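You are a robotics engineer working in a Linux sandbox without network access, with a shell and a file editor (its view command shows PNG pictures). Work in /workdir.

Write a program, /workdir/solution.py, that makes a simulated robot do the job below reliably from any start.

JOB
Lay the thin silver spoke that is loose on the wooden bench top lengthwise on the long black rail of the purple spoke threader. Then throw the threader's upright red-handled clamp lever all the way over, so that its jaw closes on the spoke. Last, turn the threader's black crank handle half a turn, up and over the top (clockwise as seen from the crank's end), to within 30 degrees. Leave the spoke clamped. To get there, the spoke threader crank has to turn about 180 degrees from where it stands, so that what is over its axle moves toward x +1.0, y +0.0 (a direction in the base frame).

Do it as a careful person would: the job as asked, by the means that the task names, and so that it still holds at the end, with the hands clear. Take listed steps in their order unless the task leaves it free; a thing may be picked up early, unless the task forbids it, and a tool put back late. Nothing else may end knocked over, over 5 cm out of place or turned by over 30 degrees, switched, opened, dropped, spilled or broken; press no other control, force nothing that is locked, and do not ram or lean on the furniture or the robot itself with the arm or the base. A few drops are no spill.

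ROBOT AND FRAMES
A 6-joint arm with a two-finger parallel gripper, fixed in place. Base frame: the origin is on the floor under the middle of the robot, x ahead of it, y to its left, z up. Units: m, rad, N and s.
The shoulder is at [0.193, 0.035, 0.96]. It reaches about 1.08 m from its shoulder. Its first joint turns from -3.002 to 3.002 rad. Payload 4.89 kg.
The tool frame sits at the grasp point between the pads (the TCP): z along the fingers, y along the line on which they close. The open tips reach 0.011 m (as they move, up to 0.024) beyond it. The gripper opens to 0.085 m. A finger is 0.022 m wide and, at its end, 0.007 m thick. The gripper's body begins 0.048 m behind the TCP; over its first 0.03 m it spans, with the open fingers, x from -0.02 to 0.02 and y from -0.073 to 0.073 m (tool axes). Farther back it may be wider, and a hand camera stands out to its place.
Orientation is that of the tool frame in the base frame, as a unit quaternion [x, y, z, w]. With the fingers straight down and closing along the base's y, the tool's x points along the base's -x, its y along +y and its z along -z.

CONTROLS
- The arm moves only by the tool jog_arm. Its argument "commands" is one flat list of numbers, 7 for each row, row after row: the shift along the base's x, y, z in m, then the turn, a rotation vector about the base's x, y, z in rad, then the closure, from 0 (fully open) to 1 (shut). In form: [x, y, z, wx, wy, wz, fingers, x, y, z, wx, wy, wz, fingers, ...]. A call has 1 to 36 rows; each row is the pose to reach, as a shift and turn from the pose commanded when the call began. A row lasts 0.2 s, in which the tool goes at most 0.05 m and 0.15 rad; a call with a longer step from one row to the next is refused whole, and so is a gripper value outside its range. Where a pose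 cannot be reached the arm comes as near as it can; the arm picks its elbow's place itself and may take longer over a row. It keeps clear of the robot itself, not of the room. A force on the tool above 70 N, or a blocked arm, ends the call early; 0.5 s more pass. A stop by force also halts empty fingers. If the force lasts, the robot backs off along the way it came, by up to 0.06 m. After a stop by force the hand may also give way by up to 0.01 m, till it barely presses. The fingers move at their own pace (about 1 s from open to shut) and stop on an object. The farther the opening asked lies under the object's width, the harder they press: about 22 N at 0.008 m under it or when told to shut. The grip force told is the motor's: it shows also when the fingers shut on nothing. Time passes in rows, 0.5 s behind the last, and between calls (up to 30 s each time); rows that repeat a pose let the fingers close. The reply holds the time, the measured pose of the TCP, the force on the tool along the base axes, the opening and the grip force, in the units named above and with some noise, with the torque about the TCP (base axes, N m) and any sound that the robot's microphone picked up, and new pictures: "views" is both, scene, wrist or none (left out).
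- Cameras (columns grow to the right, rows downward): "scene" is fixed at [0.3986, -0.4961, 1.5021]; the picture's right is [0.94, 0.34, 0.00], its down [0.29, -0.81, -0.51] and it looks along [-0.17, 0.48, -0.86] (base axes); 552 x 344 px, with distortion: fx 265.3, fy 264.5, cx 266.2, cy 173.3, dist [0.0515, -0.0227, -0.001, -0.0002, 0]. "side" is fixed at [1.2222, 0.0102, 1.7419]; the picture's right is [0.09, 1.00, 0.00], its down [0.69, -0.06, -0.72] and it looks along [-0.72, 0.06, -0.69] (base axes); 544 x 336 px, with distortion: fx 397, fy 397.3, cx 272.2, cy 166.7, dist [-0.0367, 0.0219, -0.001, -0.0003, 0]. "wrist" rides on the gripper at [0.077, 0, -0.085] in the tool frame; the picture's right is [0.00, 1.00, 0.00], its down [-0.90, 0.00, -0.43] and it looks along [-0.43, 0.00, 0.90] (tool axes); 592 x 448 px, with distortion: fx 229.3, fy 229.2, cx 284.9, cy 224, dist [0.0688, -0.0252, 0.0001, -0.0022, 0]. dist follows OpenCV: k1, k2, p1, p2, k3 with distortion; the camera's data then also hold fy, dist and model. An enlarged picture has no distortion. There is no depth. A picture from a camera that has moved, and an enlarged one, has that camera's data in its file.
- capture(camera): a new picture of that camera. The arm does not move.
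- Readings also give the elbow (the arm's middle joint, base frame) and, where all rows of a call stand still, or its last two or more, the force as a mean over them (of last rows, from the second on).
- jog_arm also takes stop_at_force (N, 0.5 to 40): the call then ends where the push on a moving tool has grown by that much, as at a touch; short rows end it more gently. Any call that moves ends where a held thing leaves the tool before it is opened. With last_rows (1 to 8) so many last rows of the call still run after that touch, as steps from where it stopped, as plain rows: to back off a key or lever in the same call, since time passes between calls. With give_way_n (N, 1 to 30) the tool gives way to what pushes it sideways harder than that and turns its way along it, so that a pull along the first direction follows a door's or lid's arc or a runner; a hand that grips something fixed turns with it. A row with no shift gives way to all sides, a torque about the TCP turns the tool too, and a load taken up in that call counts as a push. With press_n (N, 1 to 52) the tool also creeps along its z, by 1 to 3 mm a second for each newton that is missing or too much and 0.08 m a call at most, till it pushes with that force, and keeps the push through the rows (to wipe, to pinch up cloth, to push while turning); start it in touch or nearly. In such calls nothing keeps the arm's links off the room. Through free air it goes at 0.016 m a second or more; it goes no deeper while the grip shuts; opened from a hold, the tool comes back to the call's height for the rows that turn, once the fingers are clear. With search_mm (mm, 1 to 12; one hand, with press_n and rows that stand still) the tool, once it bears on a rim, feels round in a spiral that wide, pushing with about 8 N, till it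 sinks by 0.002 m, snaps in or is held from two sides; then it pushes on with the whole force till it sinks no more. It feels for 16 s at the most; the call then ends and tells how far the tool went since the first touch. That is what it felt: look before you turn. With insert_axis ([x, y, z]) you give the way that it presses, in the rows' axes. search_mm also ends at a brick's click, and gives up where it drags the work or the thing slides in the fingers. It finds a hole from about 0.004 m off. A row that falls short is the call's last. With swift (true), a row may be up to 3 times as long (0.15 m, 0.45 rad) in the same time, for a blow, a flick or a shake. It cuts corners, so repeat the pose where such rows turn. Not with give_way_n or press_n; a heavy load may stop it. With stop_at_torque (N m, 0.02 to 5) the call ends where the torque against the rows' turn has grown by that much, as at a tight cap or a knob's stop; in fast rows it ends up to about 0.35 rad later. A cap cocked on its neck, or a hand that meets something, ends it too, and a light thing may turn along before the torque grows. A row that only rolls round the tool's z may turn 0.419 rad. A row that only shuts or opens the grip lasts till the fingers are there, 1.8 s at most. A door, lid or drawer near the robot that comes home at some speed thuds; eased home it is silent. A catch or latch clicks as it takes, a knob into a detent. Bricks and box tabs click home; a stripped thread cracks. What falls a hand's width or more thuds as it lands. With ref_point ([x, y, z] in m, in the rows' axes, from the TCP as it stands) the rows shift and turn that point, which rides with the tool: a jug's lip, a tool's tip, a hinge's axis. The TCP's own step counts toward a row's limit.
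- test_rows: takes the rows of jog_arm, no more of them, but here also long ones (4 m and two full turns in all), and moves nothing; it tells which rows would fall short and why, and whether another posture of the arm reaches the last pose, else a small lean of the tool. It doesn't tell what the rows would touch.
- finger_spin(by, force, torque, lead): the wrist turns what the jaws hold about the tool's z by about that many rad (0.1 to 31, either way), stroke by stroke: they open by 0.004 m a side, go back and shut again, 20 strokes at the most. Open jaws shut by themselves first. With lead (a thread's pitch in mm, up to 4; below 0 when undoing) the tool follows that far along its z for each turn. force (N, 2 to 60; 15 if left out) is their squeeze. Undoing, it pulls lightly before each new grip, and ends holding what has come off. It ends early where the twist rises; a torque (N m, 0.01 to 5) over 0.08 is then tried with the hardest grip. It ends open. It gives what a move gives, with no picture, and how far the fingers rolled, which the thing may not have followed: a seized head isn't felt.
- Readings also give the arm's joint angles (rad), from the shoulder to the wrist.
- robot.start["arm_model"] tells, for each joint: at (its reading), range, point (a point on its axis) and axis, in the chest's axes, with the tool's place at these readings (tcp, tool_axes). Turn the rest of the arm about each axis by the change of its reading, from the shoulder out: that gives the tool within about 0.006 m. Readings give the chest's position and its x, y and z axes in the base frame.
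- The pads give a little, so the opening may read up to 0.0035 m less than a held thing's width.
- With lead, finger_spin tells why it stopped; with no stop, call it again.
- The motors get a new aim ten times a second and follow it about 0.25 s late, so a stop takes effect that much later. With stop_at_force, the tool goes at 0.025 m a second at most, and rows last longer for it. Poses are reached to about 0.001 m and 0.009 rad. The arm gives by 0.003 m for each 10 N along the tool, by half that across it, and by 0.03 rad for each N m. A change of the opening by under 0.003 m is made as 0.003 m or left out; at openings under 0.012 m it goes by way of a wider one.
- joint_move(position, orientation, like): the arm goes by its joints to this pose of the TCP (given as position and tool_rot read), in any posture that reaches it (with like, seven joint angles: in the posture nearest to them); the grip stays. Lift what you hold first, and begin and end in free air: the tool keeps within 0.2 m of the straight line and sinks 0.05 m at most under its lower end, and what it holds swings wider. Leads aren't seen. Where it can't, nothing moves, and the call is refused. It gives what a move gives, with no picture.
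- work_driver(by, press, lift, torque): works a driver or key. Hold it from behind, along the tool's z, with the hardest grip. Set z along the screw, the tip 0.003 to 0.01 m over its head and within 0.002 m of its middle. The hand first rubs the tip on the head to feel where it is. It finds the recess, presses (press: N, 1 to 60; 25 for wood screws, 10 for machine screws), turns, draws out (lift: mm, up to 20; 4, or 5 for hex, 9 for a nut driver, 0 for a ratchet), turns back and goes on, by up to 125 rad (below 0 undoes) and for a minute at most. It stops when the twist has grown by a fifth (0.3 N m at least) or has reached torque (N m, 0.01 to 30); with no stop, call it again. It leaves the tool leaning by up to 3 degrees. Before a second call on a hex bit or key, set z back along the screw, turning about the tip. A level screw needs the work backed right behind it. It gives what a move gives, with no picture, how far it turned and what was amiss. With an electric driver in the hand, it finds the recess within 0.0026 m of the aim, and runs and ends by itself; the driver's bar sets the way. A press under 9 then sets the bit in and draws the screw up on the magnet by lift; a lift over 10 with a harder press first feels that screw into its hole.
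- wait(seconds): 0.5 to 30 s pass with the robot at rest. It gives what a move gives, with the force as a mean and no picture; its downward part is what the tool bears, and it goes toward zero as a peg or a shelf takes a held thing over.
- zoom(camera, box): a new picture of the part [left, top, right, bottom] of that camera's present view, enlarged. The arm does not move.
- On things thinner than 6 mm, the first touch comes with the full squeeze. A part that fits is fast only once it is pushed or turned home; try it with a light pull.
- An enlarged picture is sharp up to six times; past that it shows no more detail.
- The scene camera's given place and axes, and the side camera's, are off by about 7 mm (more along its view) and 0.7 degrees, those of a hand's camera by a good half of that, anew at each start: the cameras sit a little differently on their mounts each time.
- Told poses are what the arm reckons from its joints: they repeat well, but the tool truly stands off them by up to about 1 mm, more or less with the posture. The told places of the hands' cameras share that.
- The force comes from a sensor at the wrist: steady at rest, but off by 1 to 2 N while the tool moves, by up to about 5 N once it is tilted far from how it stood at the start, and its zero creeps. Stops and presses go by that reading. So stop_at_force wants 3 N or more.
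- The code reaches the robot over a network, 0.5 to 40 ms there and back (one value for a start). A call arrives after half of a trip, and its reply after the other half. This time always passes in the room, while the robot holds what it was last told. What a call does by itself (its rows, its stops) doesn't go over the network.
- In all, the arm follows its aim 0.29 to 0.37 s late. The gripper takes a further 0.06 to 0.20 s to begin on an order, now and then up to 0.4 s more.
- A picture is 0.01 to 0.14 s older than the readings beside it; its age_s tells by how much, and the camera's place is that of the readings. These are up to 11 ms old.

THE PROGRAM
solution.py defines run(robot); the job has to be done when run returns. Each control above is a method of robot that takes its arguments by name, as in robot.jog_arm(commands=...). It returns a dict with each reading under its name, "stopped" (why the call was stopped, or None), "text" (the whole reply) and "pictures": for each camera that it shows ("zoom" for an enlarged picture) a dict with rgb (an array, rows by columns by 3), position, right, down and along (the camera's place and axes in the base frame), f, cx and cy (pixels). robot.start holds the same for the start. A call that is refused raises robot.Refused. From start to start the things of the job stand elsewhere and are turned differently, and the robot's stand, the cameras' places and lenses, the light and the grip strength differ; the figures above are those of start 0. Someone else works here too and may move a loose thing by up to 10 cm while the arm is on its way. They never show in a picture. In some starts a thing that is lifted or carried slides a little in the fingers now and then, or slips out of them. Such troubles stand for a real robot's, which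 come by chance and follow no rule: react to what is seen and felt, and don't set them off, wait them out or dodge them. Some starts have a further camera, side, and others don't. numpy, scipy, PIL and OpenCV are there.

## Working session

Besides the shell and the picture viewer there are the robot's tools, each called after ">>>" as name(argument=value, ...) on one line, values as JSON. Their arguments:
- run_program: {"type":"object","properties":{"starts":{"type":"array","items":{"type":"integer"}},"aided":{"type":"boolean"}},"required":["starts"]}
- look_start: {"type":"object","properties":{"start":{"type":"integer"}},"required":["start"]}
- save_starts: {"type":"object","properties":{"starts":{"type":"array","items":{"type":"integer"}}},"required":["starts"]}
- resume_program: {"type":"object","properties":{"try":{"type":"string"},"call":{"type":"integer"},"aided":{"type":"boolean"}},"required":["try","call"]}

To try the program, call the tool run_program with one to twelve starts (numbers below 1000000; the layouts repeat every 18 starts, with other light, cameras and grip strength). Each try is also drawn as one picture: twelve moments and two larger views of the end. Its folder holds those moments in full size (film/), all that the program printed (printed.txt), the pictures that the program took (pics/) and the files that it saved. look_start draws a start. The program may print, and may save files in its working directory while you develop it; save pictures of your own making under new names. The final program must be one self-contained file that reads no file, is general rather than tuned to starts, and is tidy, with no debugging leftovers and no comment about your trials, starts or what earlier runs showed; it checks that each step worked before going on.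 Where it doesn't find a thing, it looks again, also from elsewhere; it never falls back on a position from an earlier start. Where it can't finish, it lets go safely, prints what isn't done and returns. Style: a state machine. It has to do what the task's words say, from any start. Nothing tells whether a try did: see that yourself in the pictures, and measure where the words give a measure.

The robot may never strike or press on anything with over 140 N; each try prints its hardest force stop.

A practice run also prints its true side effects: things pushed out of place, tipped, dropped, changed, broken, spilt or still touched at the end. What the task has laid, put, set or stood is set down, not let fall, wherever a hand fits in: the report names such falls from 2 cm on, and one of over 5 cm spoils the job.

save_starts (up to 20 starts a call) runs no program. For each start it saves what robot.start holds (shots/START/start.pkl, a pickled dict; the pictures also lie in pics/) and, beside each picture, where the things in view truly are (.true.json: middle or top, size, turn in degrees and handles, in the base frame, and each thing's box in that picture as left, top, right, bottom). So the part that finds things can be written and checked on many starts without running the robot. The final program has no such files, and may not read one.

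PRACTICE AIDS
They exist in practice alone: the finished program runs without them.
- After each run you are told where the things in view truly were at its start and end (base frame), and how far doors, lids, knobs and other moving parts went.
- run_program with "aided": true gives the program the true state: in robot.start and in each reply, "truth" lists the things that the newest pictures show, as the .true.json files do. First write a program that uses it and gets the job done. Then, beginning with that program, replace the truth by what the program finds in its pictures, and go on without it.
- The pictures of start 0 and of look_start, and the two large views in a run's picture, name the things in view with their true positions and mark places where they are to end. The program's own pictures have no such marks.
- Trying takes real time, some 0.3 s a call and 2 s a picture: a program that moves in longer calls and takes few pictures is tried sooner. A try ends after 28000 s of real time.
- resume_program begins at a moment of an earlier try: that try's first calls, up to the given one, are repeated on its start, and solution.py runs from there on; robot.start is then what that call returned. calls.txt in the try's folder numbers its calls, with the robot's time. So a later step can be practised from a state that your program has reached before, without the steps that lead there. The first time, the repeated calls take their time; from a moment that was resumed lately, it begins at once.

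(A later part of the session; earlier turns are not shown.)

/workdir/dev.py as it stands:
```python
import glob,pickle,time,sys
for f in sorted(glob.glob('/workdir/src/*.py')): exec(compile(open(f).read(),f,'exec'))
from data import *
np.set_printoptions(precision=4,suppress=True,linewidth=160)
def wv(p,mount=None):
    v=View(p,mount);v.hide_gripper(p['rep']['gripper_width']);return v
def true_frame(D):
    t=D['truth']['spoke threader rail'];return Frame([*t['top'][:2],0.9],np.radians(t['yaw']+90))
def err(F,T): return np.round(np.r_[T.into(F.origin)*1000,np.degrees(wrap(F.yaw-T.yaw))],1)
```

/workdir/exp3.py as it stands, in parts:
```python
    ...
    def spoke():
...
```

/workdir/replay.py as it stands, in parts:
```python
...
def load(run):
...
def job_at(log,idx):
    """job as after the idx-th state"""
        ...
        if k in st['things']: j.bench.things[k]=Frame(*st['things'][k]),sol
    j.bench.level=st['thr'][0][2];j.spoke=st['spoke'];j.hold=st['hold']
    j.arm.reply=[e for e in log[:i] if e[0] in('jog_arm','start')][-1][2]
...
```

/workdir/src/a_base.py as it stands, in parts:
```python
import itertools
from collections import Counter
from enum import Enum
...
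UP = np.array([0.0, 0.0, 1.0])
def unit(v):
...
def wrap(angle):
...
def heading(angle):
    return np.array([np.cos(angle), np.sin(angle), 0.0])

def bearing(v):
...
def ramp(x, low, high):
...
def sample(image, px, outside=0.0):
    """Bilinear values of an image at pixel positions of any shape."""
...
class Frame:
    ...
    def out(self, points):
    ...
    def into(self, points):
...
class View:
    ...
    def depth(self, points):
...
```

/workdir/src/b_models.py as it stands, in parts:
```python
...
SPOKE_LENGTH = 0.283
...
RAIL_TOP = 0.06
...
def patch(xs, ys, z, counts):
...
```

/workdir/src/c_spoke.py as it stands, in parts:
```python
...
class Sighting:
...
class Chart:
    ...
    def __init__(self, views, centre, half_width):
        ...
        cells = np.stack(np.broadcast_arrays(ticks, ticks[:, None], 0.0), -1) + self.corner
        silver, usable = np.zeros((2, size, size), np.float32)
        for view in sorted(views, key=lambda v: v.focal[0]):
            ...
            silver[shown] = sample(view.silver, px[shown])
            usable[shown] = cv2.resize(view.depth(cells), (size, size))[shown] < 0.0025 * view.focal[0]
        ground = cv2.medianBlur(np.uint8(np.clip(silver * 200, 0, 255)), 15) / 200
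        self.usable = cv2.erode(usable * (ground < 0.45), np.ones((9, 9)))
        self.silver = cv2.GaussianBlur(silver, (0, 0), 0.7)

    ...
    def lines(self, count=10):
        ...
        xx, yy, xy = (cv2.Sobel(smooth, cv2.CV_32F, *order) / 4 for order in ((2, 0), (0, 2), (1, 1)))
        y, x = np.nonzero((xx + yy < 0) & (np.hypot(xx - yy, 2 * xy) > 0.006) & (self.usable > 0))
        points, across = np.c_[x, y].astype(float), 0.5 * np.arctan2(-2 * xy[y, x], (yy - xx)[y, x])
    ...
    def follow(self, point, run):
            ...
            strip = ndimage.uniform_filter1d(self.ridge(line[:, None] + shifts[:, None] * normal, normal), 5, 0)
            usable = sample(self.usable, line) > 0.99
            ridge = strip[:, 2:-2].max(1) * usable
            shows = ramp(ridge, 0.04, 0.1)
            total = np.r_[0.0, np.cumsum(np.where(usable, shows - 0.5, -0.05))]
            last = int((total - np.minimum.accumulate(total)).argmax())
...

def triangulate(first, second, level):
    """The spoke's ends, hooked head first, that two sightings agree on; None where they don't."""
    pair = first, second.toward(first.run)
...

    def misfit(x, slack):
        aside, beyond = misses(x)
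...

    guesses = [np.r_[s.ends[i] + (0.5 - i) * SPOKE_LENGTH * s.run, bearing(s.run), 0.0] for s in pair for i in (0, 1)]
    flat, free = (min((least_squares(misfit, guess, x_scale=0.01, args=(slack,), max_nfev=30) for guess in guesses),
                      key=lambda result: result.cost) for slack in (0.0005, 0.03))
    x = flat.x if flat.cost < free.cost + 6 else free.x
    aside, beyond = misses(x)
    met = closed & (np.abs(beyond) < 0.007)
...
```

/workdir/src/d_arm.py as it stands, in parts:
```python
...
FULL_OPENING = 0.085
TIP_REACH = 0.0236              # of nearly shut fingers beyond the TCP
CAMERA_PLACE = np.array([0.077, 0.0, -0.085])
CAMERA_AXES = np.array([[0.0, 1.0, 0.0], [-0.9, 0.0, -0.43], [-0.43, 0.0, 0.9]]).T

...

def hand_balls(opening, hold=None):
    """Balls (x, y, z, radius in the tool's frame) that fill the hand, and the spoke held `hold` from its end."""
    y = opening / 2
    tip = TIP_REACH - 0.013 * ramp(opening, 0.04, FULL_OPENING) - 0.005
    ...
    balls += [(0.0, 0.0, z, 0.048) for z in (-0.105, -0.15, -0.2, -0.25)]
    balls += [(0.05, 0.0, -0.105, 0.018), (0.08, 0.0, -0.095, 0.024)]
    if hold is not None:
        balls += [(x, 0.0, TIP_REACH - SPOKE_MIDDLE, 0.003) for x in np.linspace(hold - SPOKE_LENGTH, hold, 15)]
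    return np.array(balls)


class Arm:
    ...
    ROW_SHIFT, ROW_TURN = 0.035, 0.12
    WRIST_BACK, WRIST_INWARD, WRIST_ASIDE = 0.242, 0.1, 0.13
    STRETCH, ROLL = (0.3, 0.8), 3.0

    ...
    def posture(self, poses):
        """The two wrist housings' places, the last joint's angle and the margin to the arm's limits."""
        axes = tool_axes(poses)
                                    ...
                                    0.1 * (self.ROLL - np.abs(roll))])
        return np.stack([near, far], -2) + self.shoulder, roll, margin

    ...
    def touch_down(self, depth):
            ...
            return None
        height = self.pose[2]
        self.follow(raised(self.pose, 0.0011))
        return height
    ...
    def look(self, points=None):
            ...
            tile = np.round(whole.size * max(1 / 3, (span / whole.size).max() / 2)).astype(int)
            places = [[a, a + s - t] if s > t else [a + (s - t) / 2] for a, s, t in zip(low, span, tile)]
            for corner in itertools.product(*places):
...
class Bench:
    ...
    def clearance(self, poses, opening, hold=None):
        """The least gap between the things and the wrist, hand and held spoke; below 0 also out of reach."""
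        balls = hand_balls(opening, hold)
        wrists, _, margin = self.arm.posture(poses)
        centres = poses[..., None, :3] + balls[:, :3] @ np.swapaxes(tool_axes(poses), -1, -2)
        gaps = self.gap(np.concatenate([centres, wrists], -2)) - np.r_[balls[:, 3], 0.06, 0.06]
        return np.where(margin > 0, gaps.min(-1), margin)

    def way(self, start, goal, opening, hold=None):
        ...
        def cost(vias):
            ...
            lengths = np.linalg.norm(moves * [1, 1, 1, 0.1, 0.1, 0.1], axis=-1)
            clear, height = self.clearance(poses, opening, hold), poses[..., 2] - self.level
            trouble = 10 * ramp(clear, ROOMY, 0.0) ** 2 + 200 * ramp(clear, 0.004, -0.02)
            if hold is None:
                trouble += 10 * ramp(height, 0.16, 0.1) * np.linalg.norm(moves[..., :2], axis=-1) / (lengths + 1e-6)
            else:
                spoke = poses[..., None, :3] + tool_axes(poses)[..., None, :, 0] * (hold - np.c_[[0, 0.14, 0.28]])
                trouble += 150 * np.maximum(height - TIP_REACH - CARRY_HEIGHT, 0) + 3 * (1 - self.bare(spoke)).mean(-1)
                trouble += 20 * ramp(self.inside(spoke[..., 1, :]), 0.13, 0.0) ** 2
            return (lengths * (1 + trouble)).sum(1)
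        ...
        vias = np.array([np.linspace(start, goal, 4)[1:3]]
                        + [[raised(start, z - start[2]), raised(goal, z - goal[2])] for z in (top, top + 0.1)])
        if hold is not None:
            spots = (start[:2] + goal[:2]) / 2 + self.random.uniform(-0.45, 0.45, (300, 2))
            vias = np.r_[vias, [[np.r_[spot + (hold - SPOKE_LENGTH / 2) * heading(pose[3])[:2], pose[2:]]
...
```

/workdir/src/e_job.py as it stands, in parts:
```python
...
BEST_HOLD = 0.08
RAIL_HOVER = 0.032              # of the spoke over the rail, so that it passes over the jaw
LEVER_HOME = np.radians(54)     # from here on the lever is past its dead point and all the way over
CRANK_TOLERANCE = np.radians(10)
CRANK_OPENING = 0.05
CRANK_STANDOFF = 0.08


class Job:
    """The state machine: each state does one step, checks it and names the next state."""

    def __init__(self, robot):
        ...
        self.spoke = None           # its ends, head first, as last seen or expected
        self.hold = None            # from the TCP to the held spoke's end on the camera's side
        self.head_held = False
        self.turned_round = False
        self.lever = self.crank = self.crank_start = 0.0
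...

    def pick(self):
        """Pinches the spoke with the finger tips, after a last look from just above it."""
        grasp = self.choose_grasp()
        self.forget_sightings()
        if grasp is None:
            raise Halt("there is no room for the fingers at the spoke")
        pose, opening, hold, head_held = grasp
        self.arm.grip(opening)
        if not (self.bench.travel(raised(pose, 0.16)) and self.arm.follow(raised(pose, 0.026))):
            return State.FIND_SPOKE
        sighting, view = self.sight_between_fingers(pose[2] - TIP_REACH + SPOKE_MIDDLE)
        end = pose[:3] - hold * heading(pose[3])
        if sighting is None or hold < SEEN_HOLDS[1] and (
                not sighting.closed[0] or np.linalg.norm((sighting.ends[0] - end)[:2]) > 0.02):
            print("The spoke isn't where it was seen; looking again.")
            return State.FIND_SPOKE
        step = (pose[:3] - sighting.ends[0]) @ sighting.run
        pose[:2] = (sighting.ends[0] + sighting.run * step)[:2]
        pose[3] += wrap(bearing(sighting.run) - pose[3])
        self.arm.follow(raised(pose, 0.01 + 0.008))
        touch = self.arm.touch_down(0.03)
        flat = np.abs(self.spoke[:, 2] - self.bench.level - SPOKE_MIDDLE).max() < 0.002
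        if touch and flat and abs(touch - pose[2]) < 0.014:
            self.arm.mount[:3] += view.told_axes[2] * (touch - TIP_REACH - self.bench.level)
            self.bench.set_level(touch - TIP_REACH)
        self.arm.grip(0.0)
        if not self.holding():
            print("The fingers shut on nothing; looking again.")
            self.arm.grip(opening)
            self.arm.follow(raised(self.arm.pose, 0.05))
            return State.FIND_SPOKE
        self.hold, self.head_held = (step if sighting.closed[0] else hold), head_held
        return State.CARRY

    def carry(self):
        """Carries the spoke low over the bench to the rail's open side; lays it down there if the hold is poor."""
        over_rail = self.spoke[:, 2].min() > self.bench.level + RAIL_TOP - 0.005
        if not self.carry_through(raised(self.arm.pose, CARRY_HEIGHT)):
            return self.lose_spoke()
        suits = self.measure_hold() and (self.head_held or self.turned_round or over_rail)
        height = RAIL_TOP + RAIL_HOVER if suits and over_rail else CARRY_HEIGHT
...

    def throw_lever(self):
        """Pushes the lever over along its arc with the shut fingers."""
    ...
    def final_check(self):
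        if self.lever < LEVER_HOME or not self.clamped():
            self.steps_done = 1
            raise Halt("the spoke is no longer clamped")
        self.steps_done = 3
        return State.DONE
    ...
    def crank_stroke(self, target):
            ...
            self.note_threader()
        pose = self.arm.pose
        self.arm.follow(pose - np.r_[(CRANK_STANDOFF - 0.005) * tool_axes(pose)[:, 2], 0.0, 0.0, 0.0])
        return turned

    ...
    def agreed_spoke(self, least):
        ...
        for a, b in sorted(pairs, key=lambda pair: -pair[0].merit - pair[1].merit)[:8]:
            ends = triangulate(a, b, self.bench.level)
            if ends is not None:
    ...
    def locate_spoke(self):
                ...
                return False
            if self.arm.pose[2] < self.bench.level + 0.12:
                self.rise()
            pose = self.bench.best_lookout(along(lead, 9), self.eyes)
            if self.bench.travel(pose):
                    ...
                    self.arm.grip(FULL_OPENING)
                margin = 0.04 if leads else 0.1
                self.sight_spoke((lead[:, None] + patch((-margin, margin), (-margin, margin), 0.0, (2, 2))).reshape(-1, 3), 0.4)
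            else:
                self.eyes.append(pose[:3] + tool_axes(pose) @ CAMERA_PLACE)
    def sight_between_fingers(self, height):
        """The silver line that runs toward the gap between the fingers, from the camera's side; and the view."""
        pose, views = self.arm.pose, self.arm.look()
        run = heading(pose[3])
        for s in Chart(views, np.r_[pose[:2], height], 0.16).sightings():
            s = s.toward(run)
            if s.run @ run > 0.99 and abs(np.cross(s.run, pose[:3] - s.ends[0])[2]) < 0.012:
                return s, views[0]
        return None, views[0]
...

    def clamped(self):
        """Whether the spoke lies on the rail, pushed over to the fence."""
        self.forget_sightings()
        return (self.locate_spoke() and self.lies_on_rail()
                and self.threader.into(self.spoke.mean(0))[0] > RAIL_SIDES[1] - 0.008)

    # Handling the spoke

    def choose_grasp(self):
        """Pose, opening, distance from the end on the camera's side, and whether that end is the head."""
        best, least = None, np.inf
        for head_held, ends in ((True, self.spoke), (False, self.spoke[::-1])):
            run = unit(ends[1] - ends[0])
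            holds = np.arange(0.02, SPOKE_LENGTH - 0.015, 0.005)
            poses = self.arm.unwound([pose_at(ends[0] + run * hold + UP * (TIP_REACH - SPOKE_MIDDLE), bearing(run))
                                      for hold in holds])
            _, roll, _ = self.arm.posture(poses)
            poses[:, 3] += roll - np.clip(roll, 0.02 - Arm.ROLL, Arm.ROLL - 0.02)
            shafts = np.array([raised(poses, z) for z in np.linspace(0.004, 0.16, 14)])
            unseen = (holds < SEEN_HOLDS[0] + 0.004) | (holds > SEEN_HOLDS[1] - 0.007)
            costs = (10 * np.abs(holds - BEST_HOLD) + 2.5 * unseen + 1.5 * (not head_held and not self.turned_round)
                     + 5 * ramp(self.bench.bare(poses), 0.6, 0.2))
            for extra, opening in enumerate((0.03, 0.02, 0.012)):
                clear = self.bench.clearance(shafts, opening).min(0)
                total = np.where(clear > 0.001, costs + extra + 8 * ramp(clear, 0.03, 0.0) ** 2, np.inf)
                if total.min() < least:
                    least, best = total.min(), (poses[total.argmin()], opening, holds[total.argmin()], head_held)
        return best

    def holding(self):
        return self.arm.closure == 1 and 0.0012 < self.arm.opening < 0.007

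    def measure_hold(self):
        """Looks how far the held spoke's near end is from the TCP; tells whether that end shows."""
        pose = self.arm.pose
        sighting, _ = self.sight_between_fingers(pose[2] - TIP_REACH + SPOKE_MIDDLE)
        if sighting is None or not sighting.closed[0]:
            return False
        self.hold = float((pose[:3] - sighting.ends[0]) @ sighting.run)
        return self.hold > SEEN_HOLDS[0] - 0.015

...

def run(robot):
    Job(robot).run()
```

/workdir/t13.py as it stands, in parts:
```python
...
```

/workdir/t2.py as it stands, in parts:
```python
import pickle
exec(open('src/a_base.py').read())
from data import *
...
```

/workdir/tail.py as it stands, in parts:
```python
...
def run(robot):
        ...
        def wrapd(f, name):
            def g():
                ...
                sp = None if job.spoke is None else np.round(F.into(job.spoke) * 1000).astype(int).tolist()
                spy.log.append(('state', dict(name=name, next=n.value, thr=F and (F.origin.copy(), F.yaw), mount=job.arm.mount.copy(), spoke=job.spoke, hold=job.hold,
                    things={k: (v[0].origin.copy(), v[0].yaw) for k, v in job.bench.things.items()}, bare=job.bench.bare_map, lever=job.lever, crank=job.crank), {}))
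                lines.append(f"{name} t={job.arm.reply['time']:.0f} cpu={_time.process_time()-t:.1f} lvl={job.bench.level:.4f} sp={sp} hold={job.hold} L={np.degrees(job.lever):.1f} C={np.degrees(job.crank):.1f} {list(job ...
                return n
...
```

View /workdir/v/a.png

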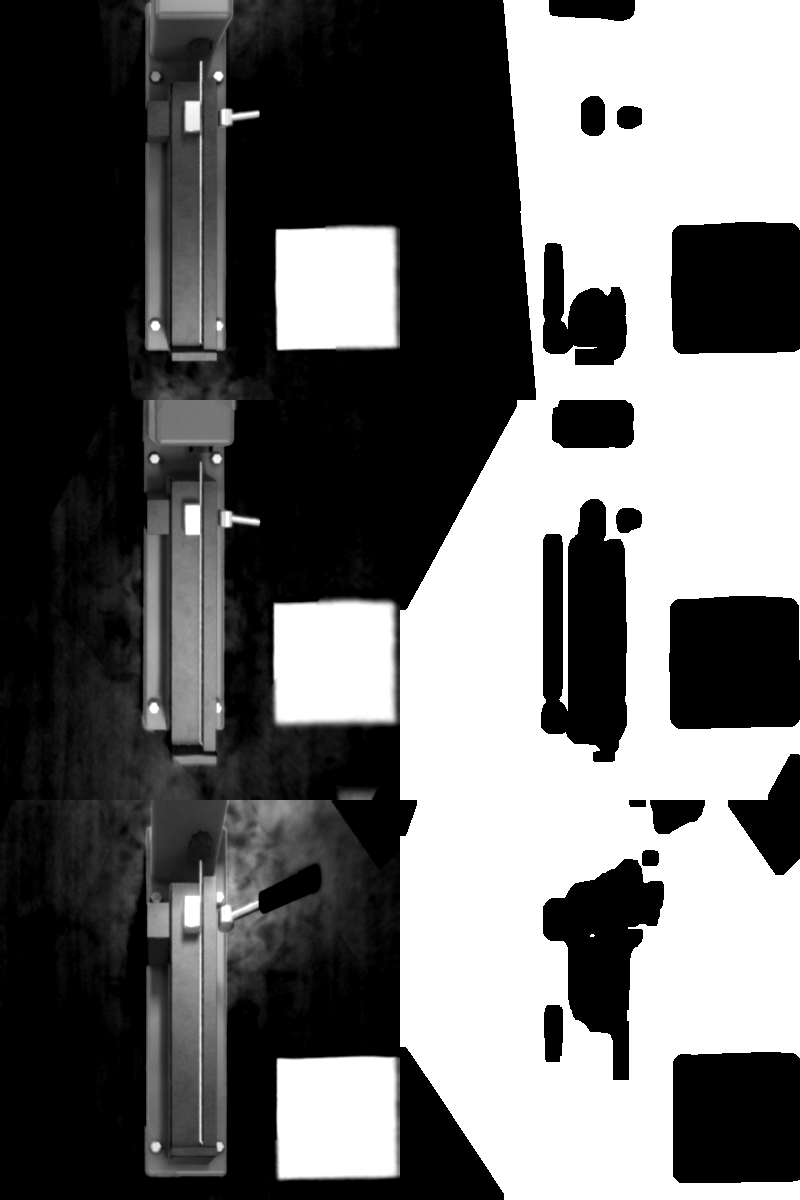

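```bash
cd /workdir && cat > t15.py <<'EOF'
from replay import *
log=load('010_start7');j,i=job_at(log,-1)
F=j.threader
print({k:(F.into(v[0].origin),np.degrees(wrap(v[0].yaw-F.yaw))) for k,v in j.bench.things.items()})
for ends in (j.spoke,j.spoke[::-1]):
    run=unit(ends[1]-ends[0]);holds=np.arange(0.02,.27,.02)
    poses=j.arm.unwound([pose_at(ends[0]+run*h+UP*(TIP_REACH-SPOKE_MIDDLE),bearing(run)) for h in holds])
    for h,p in zip(holds,poses):
        sh=np.array([raised(p,z) for z in (0.004,.05,.1,.16)])
        w,roll,m=j.arm.posture(sh)
        balls=hand_balls(0.012);c=sh[:,None,:3]+balls[:,:3]@np.swapaxes(tool_axes(sh),-1,-2)
        g=j.bench.gap(np.concatenate([c,w],-2))-np.r_[balls[:,3],.06,.06]
        print(round(h,2),roll[0].round(2),m,g.min(1),g.argmin(1),j.bench.bare(p))
EOF
python t15.py; ls runs/010_start7/film runs/010_start7/pics | tail -30
```

```text
{'threader': (array([0., 0., 0.]), np.float64(0.0)), 'gauge': (array([0.2593, 0.3207, 0.    ]), np.float64(0.8283271703837644)), 'stand': (array([0.1677, 0.8897, 0.    ]), np.float64(-179.76870949572717))}
0.02 -0.48 [0.1045 0.0893 0.0698 0.0428] [-0.021  -0.0218 -0.0214 -0.0009] [11  8  9  8] 0.9999765
0.04 -0.47 [0.0861 0.0713 0.0523 0.0258] [-0.0363 -0.0363 -0.0329 -0.0126] [11 10  9  8] 0.99994516
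0.06 -0.46 [0.0676 0.0531 0.0346 0.0087] [-0.0516 -0.0516 -0.0255 -0.0211] [11 10  8  7] 0.99996424
0.08 -0.45 [ 0.049   0.0349  0.0168 -0.0085] [-0.0468 -0.0465 -0.0149 -0.0106] [11 10 10  7] 0.9999975
0.1 -0.44 [ 0.0304  0.0166 -0.0011 -0.0258] [-0.0313 -0.0312 -0.0107  0.0052] [11 10  9  6] 1.0
0.12 -0.43 [ 0.0116 -0.0018 -0.0191 -0.0433] [-0.0118 -0.0228 -0.006   0.0243] [11 14 15  6] 1.0
0.14 -0.42 [-0.0071 -0.0202 -0.0372 -0.0608] [-0.007  -0.0276 -0.006   0.04  ] [15 15 15 16] 1.0
0.16 -0.41 [-0.0259 -0.0388 -0.0553 -0.0785] [-0.0002 -0.0235  0.0007  0.04  ] [15 15 15 16] 1.0
0.18 -0.4 [-0.0448 -0.0574 -0.0735 -0.0963] [-0.0091 -0.0078  0.0104  0.04  ] [17 15 15 16] 1.0
0.2 -0.39 [-0.0637 -0.076  -0.0919 -0.1141] [-0.0149  0.0119  0.0254  0.0322] [17 15 15 16] 1.0
0.22 -0.39 [-0.0827 -0.0947 -0.1102 -0.1321] [-0.0136  0.03    0.0273  0.0238] [17 17 16 16] 1.0
0.24 -0.38 [-0.1017 -0.1135 -0.1287 -0.1501] [-0.0086  0.0314  0.0227  0.0194] [17 16 16 16] 1.0
0.26 -0.37 [-0.1208 -0.1323 -0.1472 -0.1682] [-0.0001  0.0302  0.0226  0.0198] [17 16 16 16] 1.0
0.02 2.77 [-0.1236 -0.1351 -0.15   -0.1709] [0.0015 0.0304 0.023  0.0203] [17 16 16 16] 1.0
0.04 2.76 [-0.1046 -0.1163 -0.1314 -0.1528] [-0.0077  0.031   0.0224  0.0192] [17 16 16 16] 1.0
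0.06 2.76 [-0.0855 -0.0975 -0.113  -0.1348] [-0.013   0.0305  0.0263  0.0229] [17 17 16 16] 1.0
0.08 2.75 [-0.0666 -0.0788 -0.0946 -0.1168] [-0.0152  0.0284  0.0343  0.0307] [17 17 16 16] 1.0
0.1 2.74 [-0.0476 -0.0602 -0.0763 -0.0989] [-0.0104  0.0302  0.04    0.04  ] [17 17 16 16] 1.0
0.12 2.73 [-0.0288 -0.0416 -0.058  -0.0812] [-0.0001  0.0286  0.0321  0.04  ] [17  4  4 16] 1.0
0.14 2.72 [-0.0099 -0.023  -0.0399 -0.0635] [0.0111 0.011  0.0152 0.04  ] [11  4  4 16] 1.0
0.16 2.71 [ 0.0088 -0.0046 -0.0218 -0.0459] [-0.0088 -0.0087  0.0018  0.0272] [11 10  4  0] 1.0
0.18 2.7 [ 0.0276  0.0138 -0.0038 -0.0284] [-0.0284 -0.0283 -0.0098  0.0079] [11 10  4  0] 1.0
0.2 2.69 [ 0.0306  0.0306  0.0141 -0.0111] [-0.0449 -0.0447 -0.0139 -0.0083] [11 10 10  2] 0.9999992
0.22 2.68 [0.0317 0.0317 0.0317 0.0062] [-0.0539 -0.0539 -0.0232 -0.0234] [11 10  3  2] 0.9999728
0.24 2.67 [0.0328 0.0328 0.0328 0.0233] [-0.0386 -0.0386 -0.0308 -0.0128] [11 10  4  3] 0.99994123
0.26 2.66 [0.034 0.034 0.034 0.034] [-0.0233 -0.0233 -0.0232 -0.0032] [11 10  4  3] 0.9999718
058_wrist.json
058_wrist.png
059_zoom.json
059_zoom.png
060_zoom.json
060_zoom.png
065_wrist.json
065_wrist.png
070_wrist.json
070_wrist.png
071_zoom.json
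071_zoom.png
072_zoom.json
072_zoom.png
073_zoom.json
073_zoom.png
074_zoom.json
074_zoom.png
077_wrist.json
077_wrist.png
078_zoom.json
078_zoom.png
079_zoom.json
079_zoom.png
081_wrist.json
081_wrist.png
082_zoom.json
082_zoom.png
083_zoom.json
083_zoom.png
```

View /workdir/runs/010_start7/film.png

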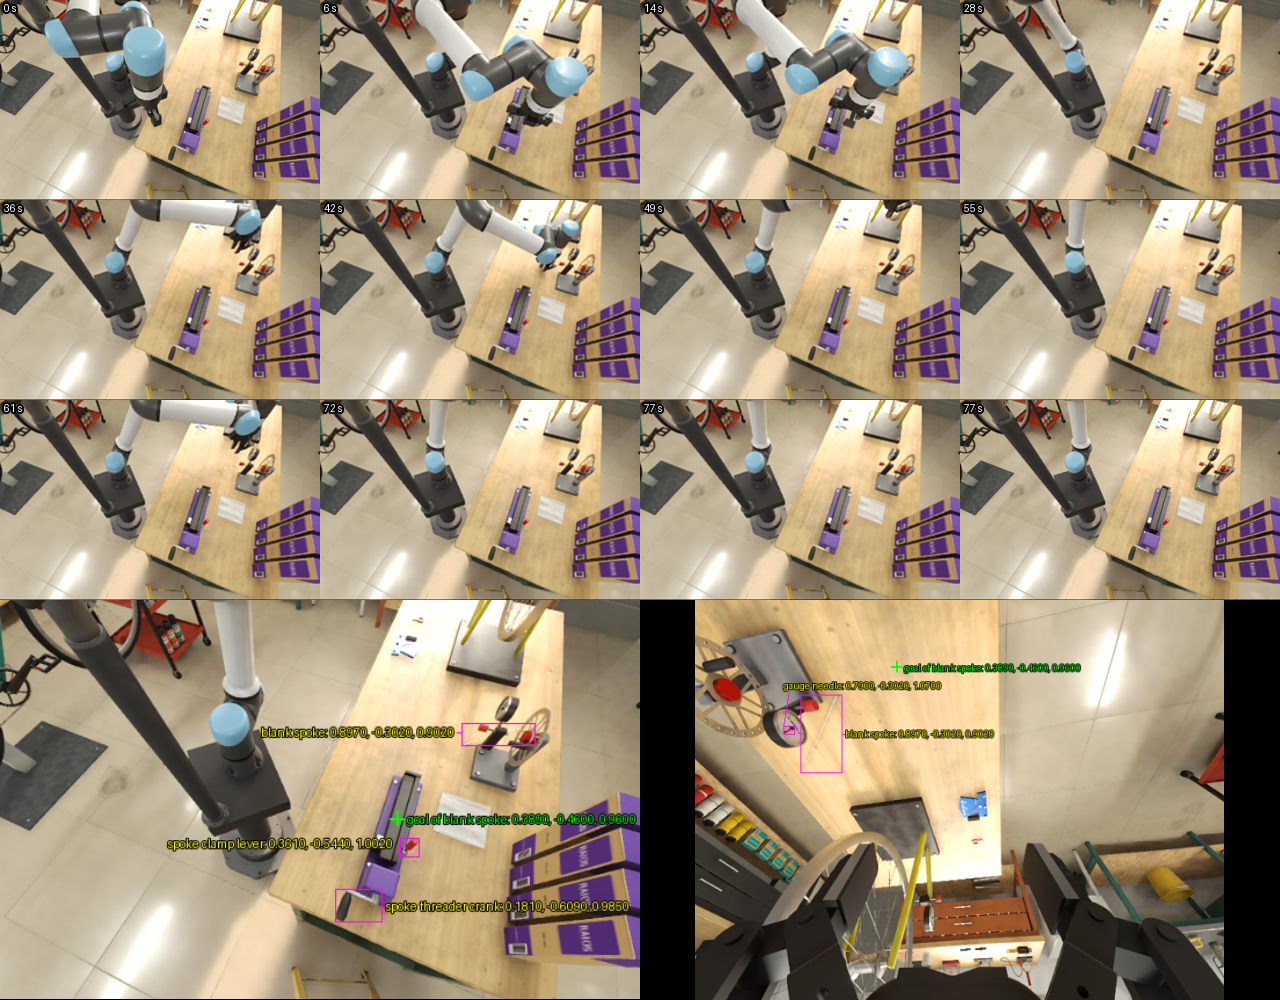

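```bash
cd /workdir && cp -r src src_v1 && python - <<'EOF'
def sub(path, old, new, count=1):
    s=open(path).read()
    assert s.count(old)>=1, (path, old)
    if count==1: assert s.count(old)==1,(path,old,s.count(old))
    open(path,'w').write(s.replace(old,new))
c='src/c_spoke.py'
sub(c,"""        silver, usable = np.zeros((2, size, size), np.float32)""","""        silver, sharp = np.zeros((2, size, size), np.float32)""")
sub(c,"""            usable[shown] = cv2.resize(view.depth(cells), (size, size))[shown] < 0.0025 * view.focal[0]
        ground = cv2.medianBlur(np.uint8(np.clip(silver * 200, 0, 255)), 15) / 200
        self.usable = cv2.erode(usable * (ground < 0.45), np.ones((9, 9)))
""","""            sharp[shown] = cv2.resize(view.depth(cells), (size, size))[shown] < 0.0025 * view.focal[0]
        ground = cv2.medianBlur(np.uint8(np.clip(silver * 200, 0, 255)), 15) / 200
        self.may_show = cv2.erode(sharp * (ground < 0.75), np.ones((9, 9)))
        self.must_show = cv2.erode(sharp * (ground < 0.45), np.ones((9, 9)))
""")
sub(c,"(self.usable > 0))","(self.may_show > 0))")
sub(c,"""            usable = sample(self.usable, line) > 0.99
            ridge = strip[:, 2:-2].max(1) * usable
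            shows = ramp(ridge, 0.04, 0.1)
""","""            ridge = strip[:, 2:-2].max(1) * (sample(self.may_show, line) > 0.99)
            shows = ramp(ridge, 0.04, 0.1)
            usable = (sample(self.must_show, line) > 0.99) | (shows > 0.5)
""")
sub(c,'''def triangulate(first, second, level):
    """The spoke's ends, hooked head first, that two sightings agree on; None where they don't."""''','''def triangulate(first, second, levels):
    """The spoke's ends, hooked head first, that two sightings agree on; None where they don't.

    The spoke is taken to lie flat on one of the levels unless the sightings clearly speak against it.
    """''')
sub(c,"def misfit(x, slack):","def misfit(x, level, slack):")
sub(c,"""    guesses = [np.r_[s.ends[i] + (0.5 - i) * SPOKE_LENGTH * s.run, bearing(s.run), 0.0] for s in pair for i in (0, 1)]
    flat, free = (min((least_squares(misfit, guess, x_scale=0.01, args=(slack,), max_nfev=30) for guess in guesses),
                      key=lambda result: result.cost) for slack in (0.0005, 0.03))
    x = flat.x if flat.cost < free.cost + 6 else free.x
""","""    def best_fit(levels, slack):
        guesses = [np.r_[s.ends[i] + (0.5 - i) * SPOKE_LENGTH * s.run, bearing(s.run), 0.0]
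                   for s in pair for i in (0, 1)]
        return min((least_squares(misfit, guess, x_scale=0.01, args=(level, slack), max_nfev=30)
                    for guess in guesses for level in levels), key=lambda result: result.cost)

    flat, free = best_fit(levels, 0.0005), best_fit(levels[:1], 0.03)
    x = flat.x if flat.cost < free.cost + 6 else free.x
""")

d='src/d_arm.py'
sub(d,"""TIP_REACH = 0.0236              # of nearly shut fingers beyond the TCP
""","""TIP_REACH = 0.0236              # of nearly shut fingers beyond the TCP
TIP_WIDTH = 0.022
""")
sub(d,'''def hand_balls(opening, hold=None):
    """Balls (x, y, z, radius in the tool's frame) that fill the hand, and the spoke held `hold` from its end."""
''','''def backed(poses, by):
    """The poses drawn back along the fingers."""
    return poses - by * np.concatenate([tool_axes(poses)[..., 2], 0 * poses[..., 3:]], -1)


def pinch(poses):
    """Where the finger tips hold the axis of a level spoke: just over their lowest edge or corner."""
    axes = tool_axes(poses)
    corner = np.clip(poses[..., 4:5] / 0.2, -1, 1) * TIP_WIDTH / 2
    return poses[..., :3] + TIP_REACH * axes[..., 2] - corner * axes[..., 0] + SPOKE_MIDDLE * UP


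def pinching(point, yaw, tilt=0.0):
    """The pose whose pinch is at the point."""
    return pose_at(point - pinch(pose_at(np.zeros(3), yaw, tilt)), yaw, tilt)


def held_spoke(poses, hold, count):
    """Points along a spoke that is pinched `hold` from its end on the camera's side."""
    steps = np.linspace(-hold, SPOKE_LENGTH - hold, count)[:, None]
    return pinch(poses)[..., None, :] + steps * heading(poses[..., 3:4])


def hand_balls(opening):
    """Balls (x, y, z, radius in the tool's frame) that fill the hand."""
''')
sub(d,"""    balls += [(0.05, 0.0, -0.105, 0.018), (0.08, 0.0, -0.095, 0.024)]
    if hold is not None:
        balls += [(x, 0.0, TIP_REACH - SPOKE_MIDDLE, 0.003) for x in np.linspace(hold - SPOKE_LENGTH, hold, 15)]
    return np.array(balls)
""","""    return np.array(balls + [(0.05, 0.0, -0.105, 0.018), (0.08, 0.0, -0.095, 0.024)])
""")
sub('src/a_base.py',"""    return np.array([np.cos(angle), np.sin(angle), 0.0])""","""    return np.stack([np.cos(angle), np.sin(angle), np.zeros(np.shape(angle))], -1)""")
sub(d,"""    WRIST_BACK, WRIST_INWARD, WRIST_ASIDE = 0.242, 0.1, 0.13
""","""    UPPER_ARM, FOREARM = 0.425, 0.392
    WRIST_BACK, WRIST_INWARD, WRIST_ASIDE = 0.242, 0.1, 0.13
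    LINK_RADII = (0.06, 0.06, 0.045, 0.045)
""")
sub(d,'''"""The two wrist housings' places, the last joint's angle and the margin to the arm's limits."""''','''"""Four places on the wrist and forearm, the last joint's angle and the margin to the arm's limits."""''')
sub(d,"""        return np.stack([near, far], -2) + self.shoulder, roll, margin""","""        cosine = (self.UPPER_ARM ** 2 + stretch ** 2 - self.FOREARM ** 2) / (2 * self.UPPER_ARM * stretch)
        bend = np.arccos(np.clip(cosine, -1, 1))[..., None]
        forearm = self.UPPER_ARM * (np.cos(bend) * unit(far) + np.sin(bend) * np.cross(unit(far), left)) - far
        return np.stack([near, far, far + 0.25 * forearm, far + 0.45 * forearm], -2) + self.shoulder, roll, margin""")
sub(d,"""tells the TCP's height where it met something, else None.\"\"\"""","""tells the height at which the finger tips met something, else None.\"\"\"""")
sub(d,"""        height = self.pose[2]
        self.follow(raised(self.pose, 0.0011))""","""        height = pinch(self.pose)[2] - SPOKE_MIDDLE
        self.follow(raised(self.pose, 0.0011))""")
sub(d,"if s > t else [a + (s - t) / 2]","if s > 1.15 * t else [a + (s - t) / 2]")
sub(d,"""        balls = hand_balls(opening, hold)
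        wrists, _, margin = self.arm.posture(poses)
        centres = poses[..., None, :3] + balls[:, :3] @ np.swapaxes(tool_axes(poses), -1, -2)
        gaps = self.gap(np.concatenate([centres, wrists], -2)) - np.r_[balls[:, 3], 0.06, 0.06]
        return np.where(margin > 0, gaps.min(-1), margin)
""","""        balls = hand_balls(opening)
        links, _, margin = self.arm.posture(poses)
        centres = poses[..., None, :3] + balls[:, :3] @ np.swapaxes(tool_axes(poses), -1, -2)
        gaps = (self.gap(np.concatenate([centres, links], -2)) - np.r_[balls[:, 3], Arm.LINK_RADII]).min(-1)
        gaps = np.minimum(gaps, links[..., 2].min(-1) - self.level - max(Arm.LINK_RADII))
        if hold is not None:
            gaps = np.minimum(gaps, self.gap(held_spoke(poses, hold, 15)).min(-1) - 0.003)
        return np.where(margin > 0, gaps, margin)
""")
sub(d,'''"""The least gap between the things and the wrist, hand and held spoke;''','''"""The least gap between the things and the arm, hand and held spoke;''')
sub(d,"""            clear, height = self.clearance(poses, opening, hold), poses[..., 2] - self.level
""","""            clear, height = self.clearance(poses, opening, hold), pinch(poses)[..., 2] - self.level
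""")
sub(d,"ramp(height, 0.16, 0.1)","ramp(height, 0.14, 0.08)")
sub(d,"""                spoke = poses[..., None, :3] + tool_axes(poses)[..., None, :, 0] * (hold - np.c_[[0, 0.14, 0.28]])
                trouble += 150 * np.maximum(height - TIP_REACH - CARRY_HEIGHT, 0) + 3 * (1 - self.bare(spoke)).mean(-1)
""","""                spoke = held_spoke(poses, hold, 3)
                trouble += 150 * np.maximum(height - SPOKE_MIDDLE - CARRY_HEIGHT, 0)
                trouble += 3 * (1 - self.bare(spoke)).mean(-1)
""")
sub(d,"""                        + [[raised(start, z - start[2]), raised(goal, z - goal[2])] for z in (top, top + 0.1)])
""","""                        + [[raised(start, z - start[2]), raised(goal, z - goal[2])] for z in (top, top + 0.1)]
                        + [[backed(start, 0.12), raised(goal, top - goal[2])]])
""")
EOF
grep -n "TIP_REACH" src/e_job.py
```

```text
147:        sighting, view = self.sight_between_fingers(pose[2] - TIP_REACH + SPOKE_MIDDLE)
160:            self.arm.mount[:3] += view.told_axes[2] * (touch - TIP_REACH - self.bench.level)
161:            self.bench.set_level(touch - TIP_REACH)
285:        places = [LEVER_PIVOT + turn([0, 1, 0], a) @ [-LEVER_RADIUS, 0.0, 0.062] + [-0.007, 0.0, TIP_REACH]
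419:            poses = self.arm.unwound([pose_at(ends[0] + run * hold + UP * (TIP_REACH - SPOKE_MIDDLE), bearing(run))
440:        sighting, _ = self.sight_between_fingers(pose[2] - TIP_REACH + SPOKE_MIDDLE)
449:        place = [aside, np.mean(RAIL_ROOM) + shift + way * (SPOKE_LENGTH / 2 - self.hold), height + TIP_REACH]
471:        self.arm.touch_down(self.arm.pose[2] - TIP_REACH - self.bench.level + 0.005)
473:        self.expect_spoke_at_hand(self.arm.pose[2] - TIP_REACH + SPOKE_MIDDLE)
```

```bash
cd /workdir && cat > edit.py <<'EOF'
def sub(path, old, new, count=1):
    s=open(path).read()
    assert s.count(old)>=1, (path, old)
    if count==1: assert s.count(old)==1,(path,old,s.count(old))
    open(path,'w').write(s.replace(old,new))
def swap(path, start, end, new):
    """replace from the text `start` up to (not including) the text `end`"""
    s=open(path).read()
    a=s.index(start); b=s.index(end,a+len(start))
    open(path,'w').write(s[:a]+new+s[b:])
EOF
python - <<'EOF'
from edit import *
e='src/e_job.py'
sub('src/a_base.py',"from collections import Counter","from collections import Counter, namedtuple")
sub(e,"""CRANK_STANDOFF = 0.08
""","""CRANK_STANDOFF = 0.08

# `hold` is the distance from the pinch to the spoke's end on the camera's side; `at_head`: that end is the head.
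Grasp = namedtuple("Grasp", "pose opening hold at_head")
""")
sub(e,"""RAIL_HOVER = 0.032              # of the spoke over the rail, so that it passes over the jaw
""","""GRASP_HOVER = 0.026             # of the finger tips over the spoke, for the last look
RAIL_HOVER = RAIL_TOP + 0.032   # of the spoke, so that it passes over the jaw
BESIDE_RAIL = -0.11
""")
sub(e,"""        self.hold = None            # from the TCP to the held spoke's end on the camera's side
        self.head_held = False
""","""        self.grasp = None           # while the fingers hold the spoke
""")
swap(e,"    def pick(self):","    def throw_lever(self):",'''    def pick(self):
        """Pinches the spoke with the finger tips, after a last look from just above it."""
        grasp = self.choose_grasp()
        self.forget_sightings()
        if grasp is None:
            raise Halt("there is no room for the fingers at the spoke")
        hover, spot = raised(grasp.pose, GRASP_HOVER), pinch(grasp.pose)
        self.arm.grip(grasp.opening)
        if not (self.bench.travel(backed(hover, APPROACH)) and self.arm.follow(hover)):
            return State.FIND_SPOKE
        sighting, view = self.sight_between_fingers(spot[2])
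        hold = None if sighting is None else (spot - sighting.ends[0]) @ sighting.run
        if hold is None or grasp.hold < SEEN_HOLDS[1] and not (sighting.closed[0] and abs(hold - grasp.hold) < 0.012):
            print("The spoke isn't where it was seen; looking again.")
            return State.FIND_SPOKE
        yaw, tilt = hover[3] + wrap(bearing(sighting.run) - hover[3]), hover[4]
        self.arm.follow(raised(pinching(sighting.ends[0] + hold * sighting.run, yaw, tilt), 0.7 * GRASP_HOVER))
        touch = self.arm.touch_down(0.03)
        flat = np.abs(self.spoke[:, 2] - self.bench.level - SPOKE_MIDDLE).max() < 0.002
        if touch and flat and not tilt and abs(touch - self.bench.level) < 0.014:
            self.arm.mount[:3] += view.told_axes[2] * (touch - self.bench.level)
            self.bench.set_level(touch)
        self.arm.grip(0.0)
        if not self.holding():
            print("The fingers shut on nothing; looking again.")
            self.arm.grip(grasp.opening)
            return State.FIND_SPOKE
        self.grasp = grasp._replace(hold=hold) if sighting.closed[0] else grasp
        return State.CARRY

    def carry(self):
        """Carries the spoke low over the bench to the rail's open side; lays it down there if the hold is poor."""
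        over_rail = self.spoke[:, 2].min() > self.bench.level + RAIL_TOP - 0.005
        if not self.carry_through(raised(self.arm.pose, CARRY_HEIGHT)):
            return self.lose_spoke()
        upright = not self.grasp.pose[4]
        suits = upright and self.measure_hold() and (self.grasp.at_head or self.turned_round or over_rail)
        if suits:
            goals = [self.rail_pose(0.0, RAIL_HOVER) if over_rail else self.rail_pose(BESIDE_RAIL, CARRY_HEIGHT)]
        else:
            goals = [self.rail_pose(BESIDE_RAIL, CARRY_HEIGHT, flipped=flipped)
                     for flipped in (not self.grasp.at_head, self.grasp.at_head)]
        ways = (self.bench.way(self.arm.pose, goal, 0.0, self.grasp.hold) for goal in goals
                if self.bench.clearance(goal, 0.0, self.grasp.hold) > 0.004)
        way = next(filter(None, ways), None)
        if way is None:
            raise Halt("there is no clear way to carry the spoke")
        if not self.carry_through(*way):
            return self.lose_spoke()
        if suits:
            return State.LAY
        print("This hold doesn't suit the rail; laying the spoke down to take it anew.")
        self.turned_round = True
        self.set_down(0.03)
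        return State.FIND_SPOKE

    def lay(self):
        """Lifts the spoke over the rail, sets it between the die and the end stop, and lowers it."""
        aside = self.threader.into(self.arm.pose[:3])[0]
        if not self.carry_through(*(self.rail_pose(x, RAIL_HOVER, 0.015) for x in (0.7 * aside, 0.0))):
            return self.lose_spoke()
        if self.measure_hold():
            poses, opening = [self.rail_pose(0.0, RAIL_TOP + height) for height in (0.02, 0.008)], 0.01
        else:
            print("The spoke has slid in the fingers; laying it down to take it anew.")
            poses, opening = [self.rail_pose(BESIDE_RAIL, height, 0.015) for height in (RAIL_HOVER, CARRY_HEIGHT)], 0.03
        if not self.carry_through(*poses):
            return self.lose_spoke()
        self.set_down(opening)
        return State.FIND_SPOKE

''')
sub(e,"""GRASP_HOVER = 0.026             # of the finger tips over the spoke, for the last look
""","""GRASP_HOVER = 0.026             # of the finger tips over the spoke, for the last look
APPROACH = 0.12                 # along the fingers, to that place
""")
sub(e,"""        if self.lever < LEVER_HOME or not self.clamped():
            self.steps_done = 1
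            raise Halt("the spoke is no longer clamped")
""","""        if self.lever < LEVER_HOME or not self.clamped():
            self.steps_done = 1
            raise Halt("the spoke isn't seen in the closed clamp any more")
""")
sub(e,"ends = triangulate(a, b, self.bench.level)","ends = triangulate(a, b, self.bench.level + np.array([0.0, RAIL_TOP]))")
sub(e,"""            if self.arm.pose[2] < self.bench.level + 0.12:
                self.rise()
""","""            self.withdraw()
""")
sub(e,"""                margin = 0.04 if leads else 0.1
                self.sight_spoke((lead[:, None] + patch((-margin, margin), (-margin, margin), 0.0, (2, 2))).reshape(-1, 3), 0.4)
""","""                margin = patch((-1, 1), (-1, 1), 0.0, (2, 2)) * (0.04 if leads else 0.1)
                self.sight_spoke(np.r_[lead[0] + margin, lead[1] + margin], 0.4)
""")
sub(e,"""        pose, views = self.arm.pose, self.arm.look()
        run = heading(pose[3])
        for s in Chart(views, np.r_[pose[:2], height], 0.16).sightings():
            s = s.toward(run)
            if s.run @ run > 0.99 and abs(np.cross(s.run, pose[:3] - s.ends[0])[2]) < 0.012:
""","""        spot, run, views = pinch(self.arm.pose), heading(self.arm.pose[3]), self.arm.look()
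        for s in Chart(views, np.r_[spot[:2], height], 0.16).sightings():
            s = s.toward(run)
            if s.run @ run > 0.99 and abs(np.cross(s.run, spot - s.ends[0])[2]) < 0.012:
""")
swap(e,"    def clamped(self):","def run(robot):",'''    def clamped(self):
        """Whether the spoke lies on the rail, pushed over to the fence; looks twice before it says no."""
        for _ in range(2):
            self.forget_sightings()
            if (self.locate_spoke() and self.lies_on_rail()
                    and self.threader.into(self.spoke.mean(0))[0] > RAIL_SIDES[1] - 0.008):
                return True
        return False

    # Handling the spoke

    def choose_grasp(self):
        """The grasp that has the most room and best suits the rail; a tilted one only where upright ones are tight."""
        best, least = None, np.inf
        holds = np.arange(0.015, SPOKE_LENGTH - 0.01, 0.005)
        unseen = (holds < SEEN_HOLDS[0] + 0.004) | (holds > SEEN_HOLDS[1] - 0.007)
        for tilt, at_head in itertools.product((0.0, -0.3, 0.3, -0.55, 0.55), (True, False)):
            ends = self.spoke if at_head else self.spoke[::-1]
            run = unit(ends[1] - ends[0])
            poses = self.arm.unwound([pinching(ends[0] + run * hold, bearing(run), tilt) for hold in holds])
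            _, roll, _ = self.arm.posture(poses)
            poses[:, 3] += roll - np.clip(roll, 0.02 - Arm.ROLL, Arm.ROLL - 0.02)
            shafts = np.array([raised(poses, z) for z in np.linspace(0.004, CARRY_HEIGHT, 4)]
                              + [backed(raised(poses, GRASP_HOVER), by) for by in np.linspace(0.0, APPROACH, 11)])
            costs = (10 * np.abs(holds - BEST_HOLD) + 2.5 * unseen + 1.5 * (not at_head and not self.turned_round)
                     + 5 * ramp(self.bench.bare(poses), 0.6, 0.2) + (5 + 4 * abs(tilt) if tilt else 0))
            for extra, opening in enumerate((0.03, 0.02, 0.012)):
                if costs.min() + extra < least:
                    clear = self.bench.clearance(shafts, opening).min(0)
                    total = np.where(clear > 0.001, costs + extra + 8 * ramp(clear, 0.03, 0.0) ** 2, np.inf)
                    if total.min() < least:
                        least, best = total.min(), Grasp(poses[total.argmin()], opening, holds[total.argmin()], at_head)
        return best

    def holding(self):
        return self.arm.closure == 1 and 0.0012 < self.arm.opening < 0.007

    def measure_hold(self):
        """Looks how far the held spoke's near end is from the pinch; tells whether that end shows."""
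        spot = pinch(self.arm.pose)
        sighting, _ = self.sight_between_fingers(spot[2])
        if sighting is None or not sighting.closed[0]:
            return False
        self.grasp = self.grasp._replace(hold=(spot - sighting.ends[0]) @ sighting.run)
        return self.grasp.hold > SEEN_HOLDS[0] - 0.015

    def rail_pose(self, aside, height, shift=0.0, flipped=False):
        """The pose that holds the spoke parallel to the rail, with its middle level with the rail's but for `shift`."""
        way = -1 if flipped else 1
        spot = self.threader.out([aside, shift + way * (SPOKE_LENGTH / 2 - self.grasp.hold), height + SPOKE_MIDDLE])
        return self.arm.unwound(pinching(spot, self.threader.yaw - way * np.pi / 2, self.grasp.pose[4]))

    def carry_through(self, *poses):
        """Moves with the spoke; tells whether it is still held."""
        arrived = self.arm.follow(*poses, pace=0.8)
        if self.holding() and not arrived:
            raise Halt("the arm was held up while it carried the spoke")
        return self.holding()

    def lose_spoke(self):
        print("The spoke has slipped out of the fingers; looking for it.")
        self.spoke, self.grasp = held_spoke(self.arm.pose, self.grasp.hold, 2), None
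        self.spoke[:, 2] = self.bench.level + SPOKE_MIDDLE
        return State.FIND_SPOKE

    def set_down(self, opening):
        """Lowers the spoke till it rests, lets go and takes the hand off it."""
        self.arm.touch_down(pinch(self.arm.pose)[2] - self.bench.level + 0.003)
        self.arm.grip(opening)
        self.spoke, self.grasp = held_spoke(self.arm.pose, self.grasp.hold, 2), None
        self.withdraw()

    def withdraw(self):
        """Draws a low, empty hand back along its fingers, as far as there is room."""
        start = self.arm.pose
        poses = np.array([backed(start, by) for by in np.arange(0.01, 0.15, 0.01)])
        clear = self.bench.clearance(np.r_[[start], poses], self.arm.opening)
        free = np.minimum.accumulate(clear[1:]) > min(0.003, clear[0] - 0.001)
        if start[2] < self.bench.level + 0.15 and free.any():
            self.arm.follow(poses[free][-1])

    def let_go(self):
        """Puts down what the fingers hold and takes the hand clear."""
        try:
            if self.grasp and self.holding():
                self.set_down(0.01)
            self.withdraw()
        except self.robot.Refused as refusal:
            print(f"The hand stays where it is: {refusal}")


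''')
sub(e,"""        pose = self.arm.pose
        self.arm.follow(pose - np.r_[(CRANK_STANDOFF - 0.005) * tool_axes(pose)[:, 2], 0.0, 0.0, 0.0])
""","""        self.arm.follow(backed(self.arm.pose, CRANK_STANDOFF - 0.005))
""")
sub('tail.py',"hold=job.hold,","grasp=job.grasp and tuple(job.grasp),")
sub('tail.py',"hold={job.hold}","g={job.grasp and (round(job.grasp.hold,3), job.grasp.opening, job.grasp.at_head, round(job.grasp.pose[4],2))}")
sub('replay.py',"j.hold=st['hold']","j.grasp=st.get('grasp') and Grasp(*st['grasp'])")
EOF
grep -n "self.hold\|head_held\|rise" src/*.py; python t13.py
cat > t16.py <<'EOF'
from replay import *
log=load('010_start7');j,i=job_at(log,-1)
t=time.time();g=j.choose_grasp();print(g,time.time()-t)
j.grasp=g;st=raised(g.pose,CARRY_HEIGHT)
print(j.bench.clearance(np.array([g.pose,st]),g.opening))
for fl in (False,True):
    goal=j.rail_pose(BESIDE_RAIL,CARRY_HEIGHT,flipped=fl);print(goal,j.bench.clearance(goal,0.,g.hold))
    w=j.bench.way(st,goal,0.,g.hold);print(w)
print(j.bench.way(j.arm.pose,j.arm.unwound(backed(raised(g.pose,GRASP_HOVER),APPROACH)),g.opening))
EOF
python t16.py
```

```text
src/e_job.py:165:        if not self.holding():
src/e_job.py:459:        if self.holding() and not arrived:
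src/e_job.py:461:        return self.holding()
src/e_job.py:488:            if self.grasp and self.holding():
['state', 'jog_arm', 'capture', 'zoom', 'zoom', 'zoom', 'zoom', 'jog_arm', 'capture', 'zoom', 'jog_arm', 'capture', 'zoom', 'jog_arm']
eye [-0.0462  0.0078  0.4291]
   [  14. -137.   61.   14.  144.   61.] [ True False] [0.084  0.2703] 0.88
   [  35. -126.   61.   35.  151.   61.] [ True False] [0.7789 0.2537] 0.45
   [ -35. -193.   61.  -39.  -99.   61.] [False  True] [0.2781 0.4336] 0.22
   [ 332. -115.   61.  278.  -99.   61.] [False  True] [0.5389 0.3334] 0.2
None
eye [-0.0581 -0.1764  0.4282]
   [  14. -134.   61.   14.  142.   61.] [ True False] [0.2001 0.2392] 0.83
   [131. -70.  61.  53. -78.  61.] [ True False] [0.3475 0.0486] 0.27
   [  80. -240.   61.   19. -239.   61.] [ True False] [0.0413 0.0402] 0.23
   [330.  47.  61. 285.  21.  61.] [False False] [0.4547 0.4905] 0.19
[[  14.2241  147.1809   61.9607]
 [  14.1768 -135.8191   62.1063]]
eye [-0.0369  0.2286  0.4288]
   [  14. -137.   61.   15.  146.   61.] [ True  True] [0.0456 0.0347] 0.84
   [ -36. -273.   61.  -36. -107.   61.] [False  True] [0.1563 0.2962] 0.31
   [ 35. -62.  61.  35. 154.  61.] [False  True] [0.293  0.1601] 0.28
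   [325. -37.  61. 278.  -5.  61.] [False  True] [0.1679 0.119 ] 0.19
[[  14.4796  145.8732   62.0175]
 [  14.0709 -137.1265   61.9611]]
Grasp(pose=array([ 0.9376, -0.3049,  0.9254, -3.215 ,  0.3   ,  0.    ]), opening=0.03, hold=np.float64(0.10500000000000002), at_head=False) 0.4846816062927246
[-0.0002  0.0105]
[ 0.3392 -0.3529  0.9605 -2.3579  0.3     0.    ] 0.04000000000000001
[array([ 0.8579, -0.0869,  0.9604, -3.1551,  0.3   ,  0.    ]), array([ 0.7639, -0.023 ,  0.9604, -2.6338,  0.3   ,  0.    ]), array([ 0.3392, -0.3529,  0.9605, -2.3579,  0.3   ,  0.    ])]
[ 0.2825 -0.4095  0.9605  0.7837  0.3     0.    ] 0.04000000000000001
[array([ 0.8534, -0.0896,  0.9604, -3.0154,  0.3   ,  0.    ]), array([ 0.6441, -0.047 ,  0.9604, -0.6275,  0.3   ,  0.    ]), array([ 0.2825, -0.4095,  0.9605,  0.7837,  0.3   ,  0.    ])]
[array([ 0.7214, -0.1799,  1.1984, -0.2022, -0.0703,  0.0017]), array([ 0.8196, -0.2185,  1.1028, -1.4412,  0.1148,  0.0009]), array([ 0.9022, -0.3023,  1.066 , -3.215 ,  0.3   ,  0.    ])]
```

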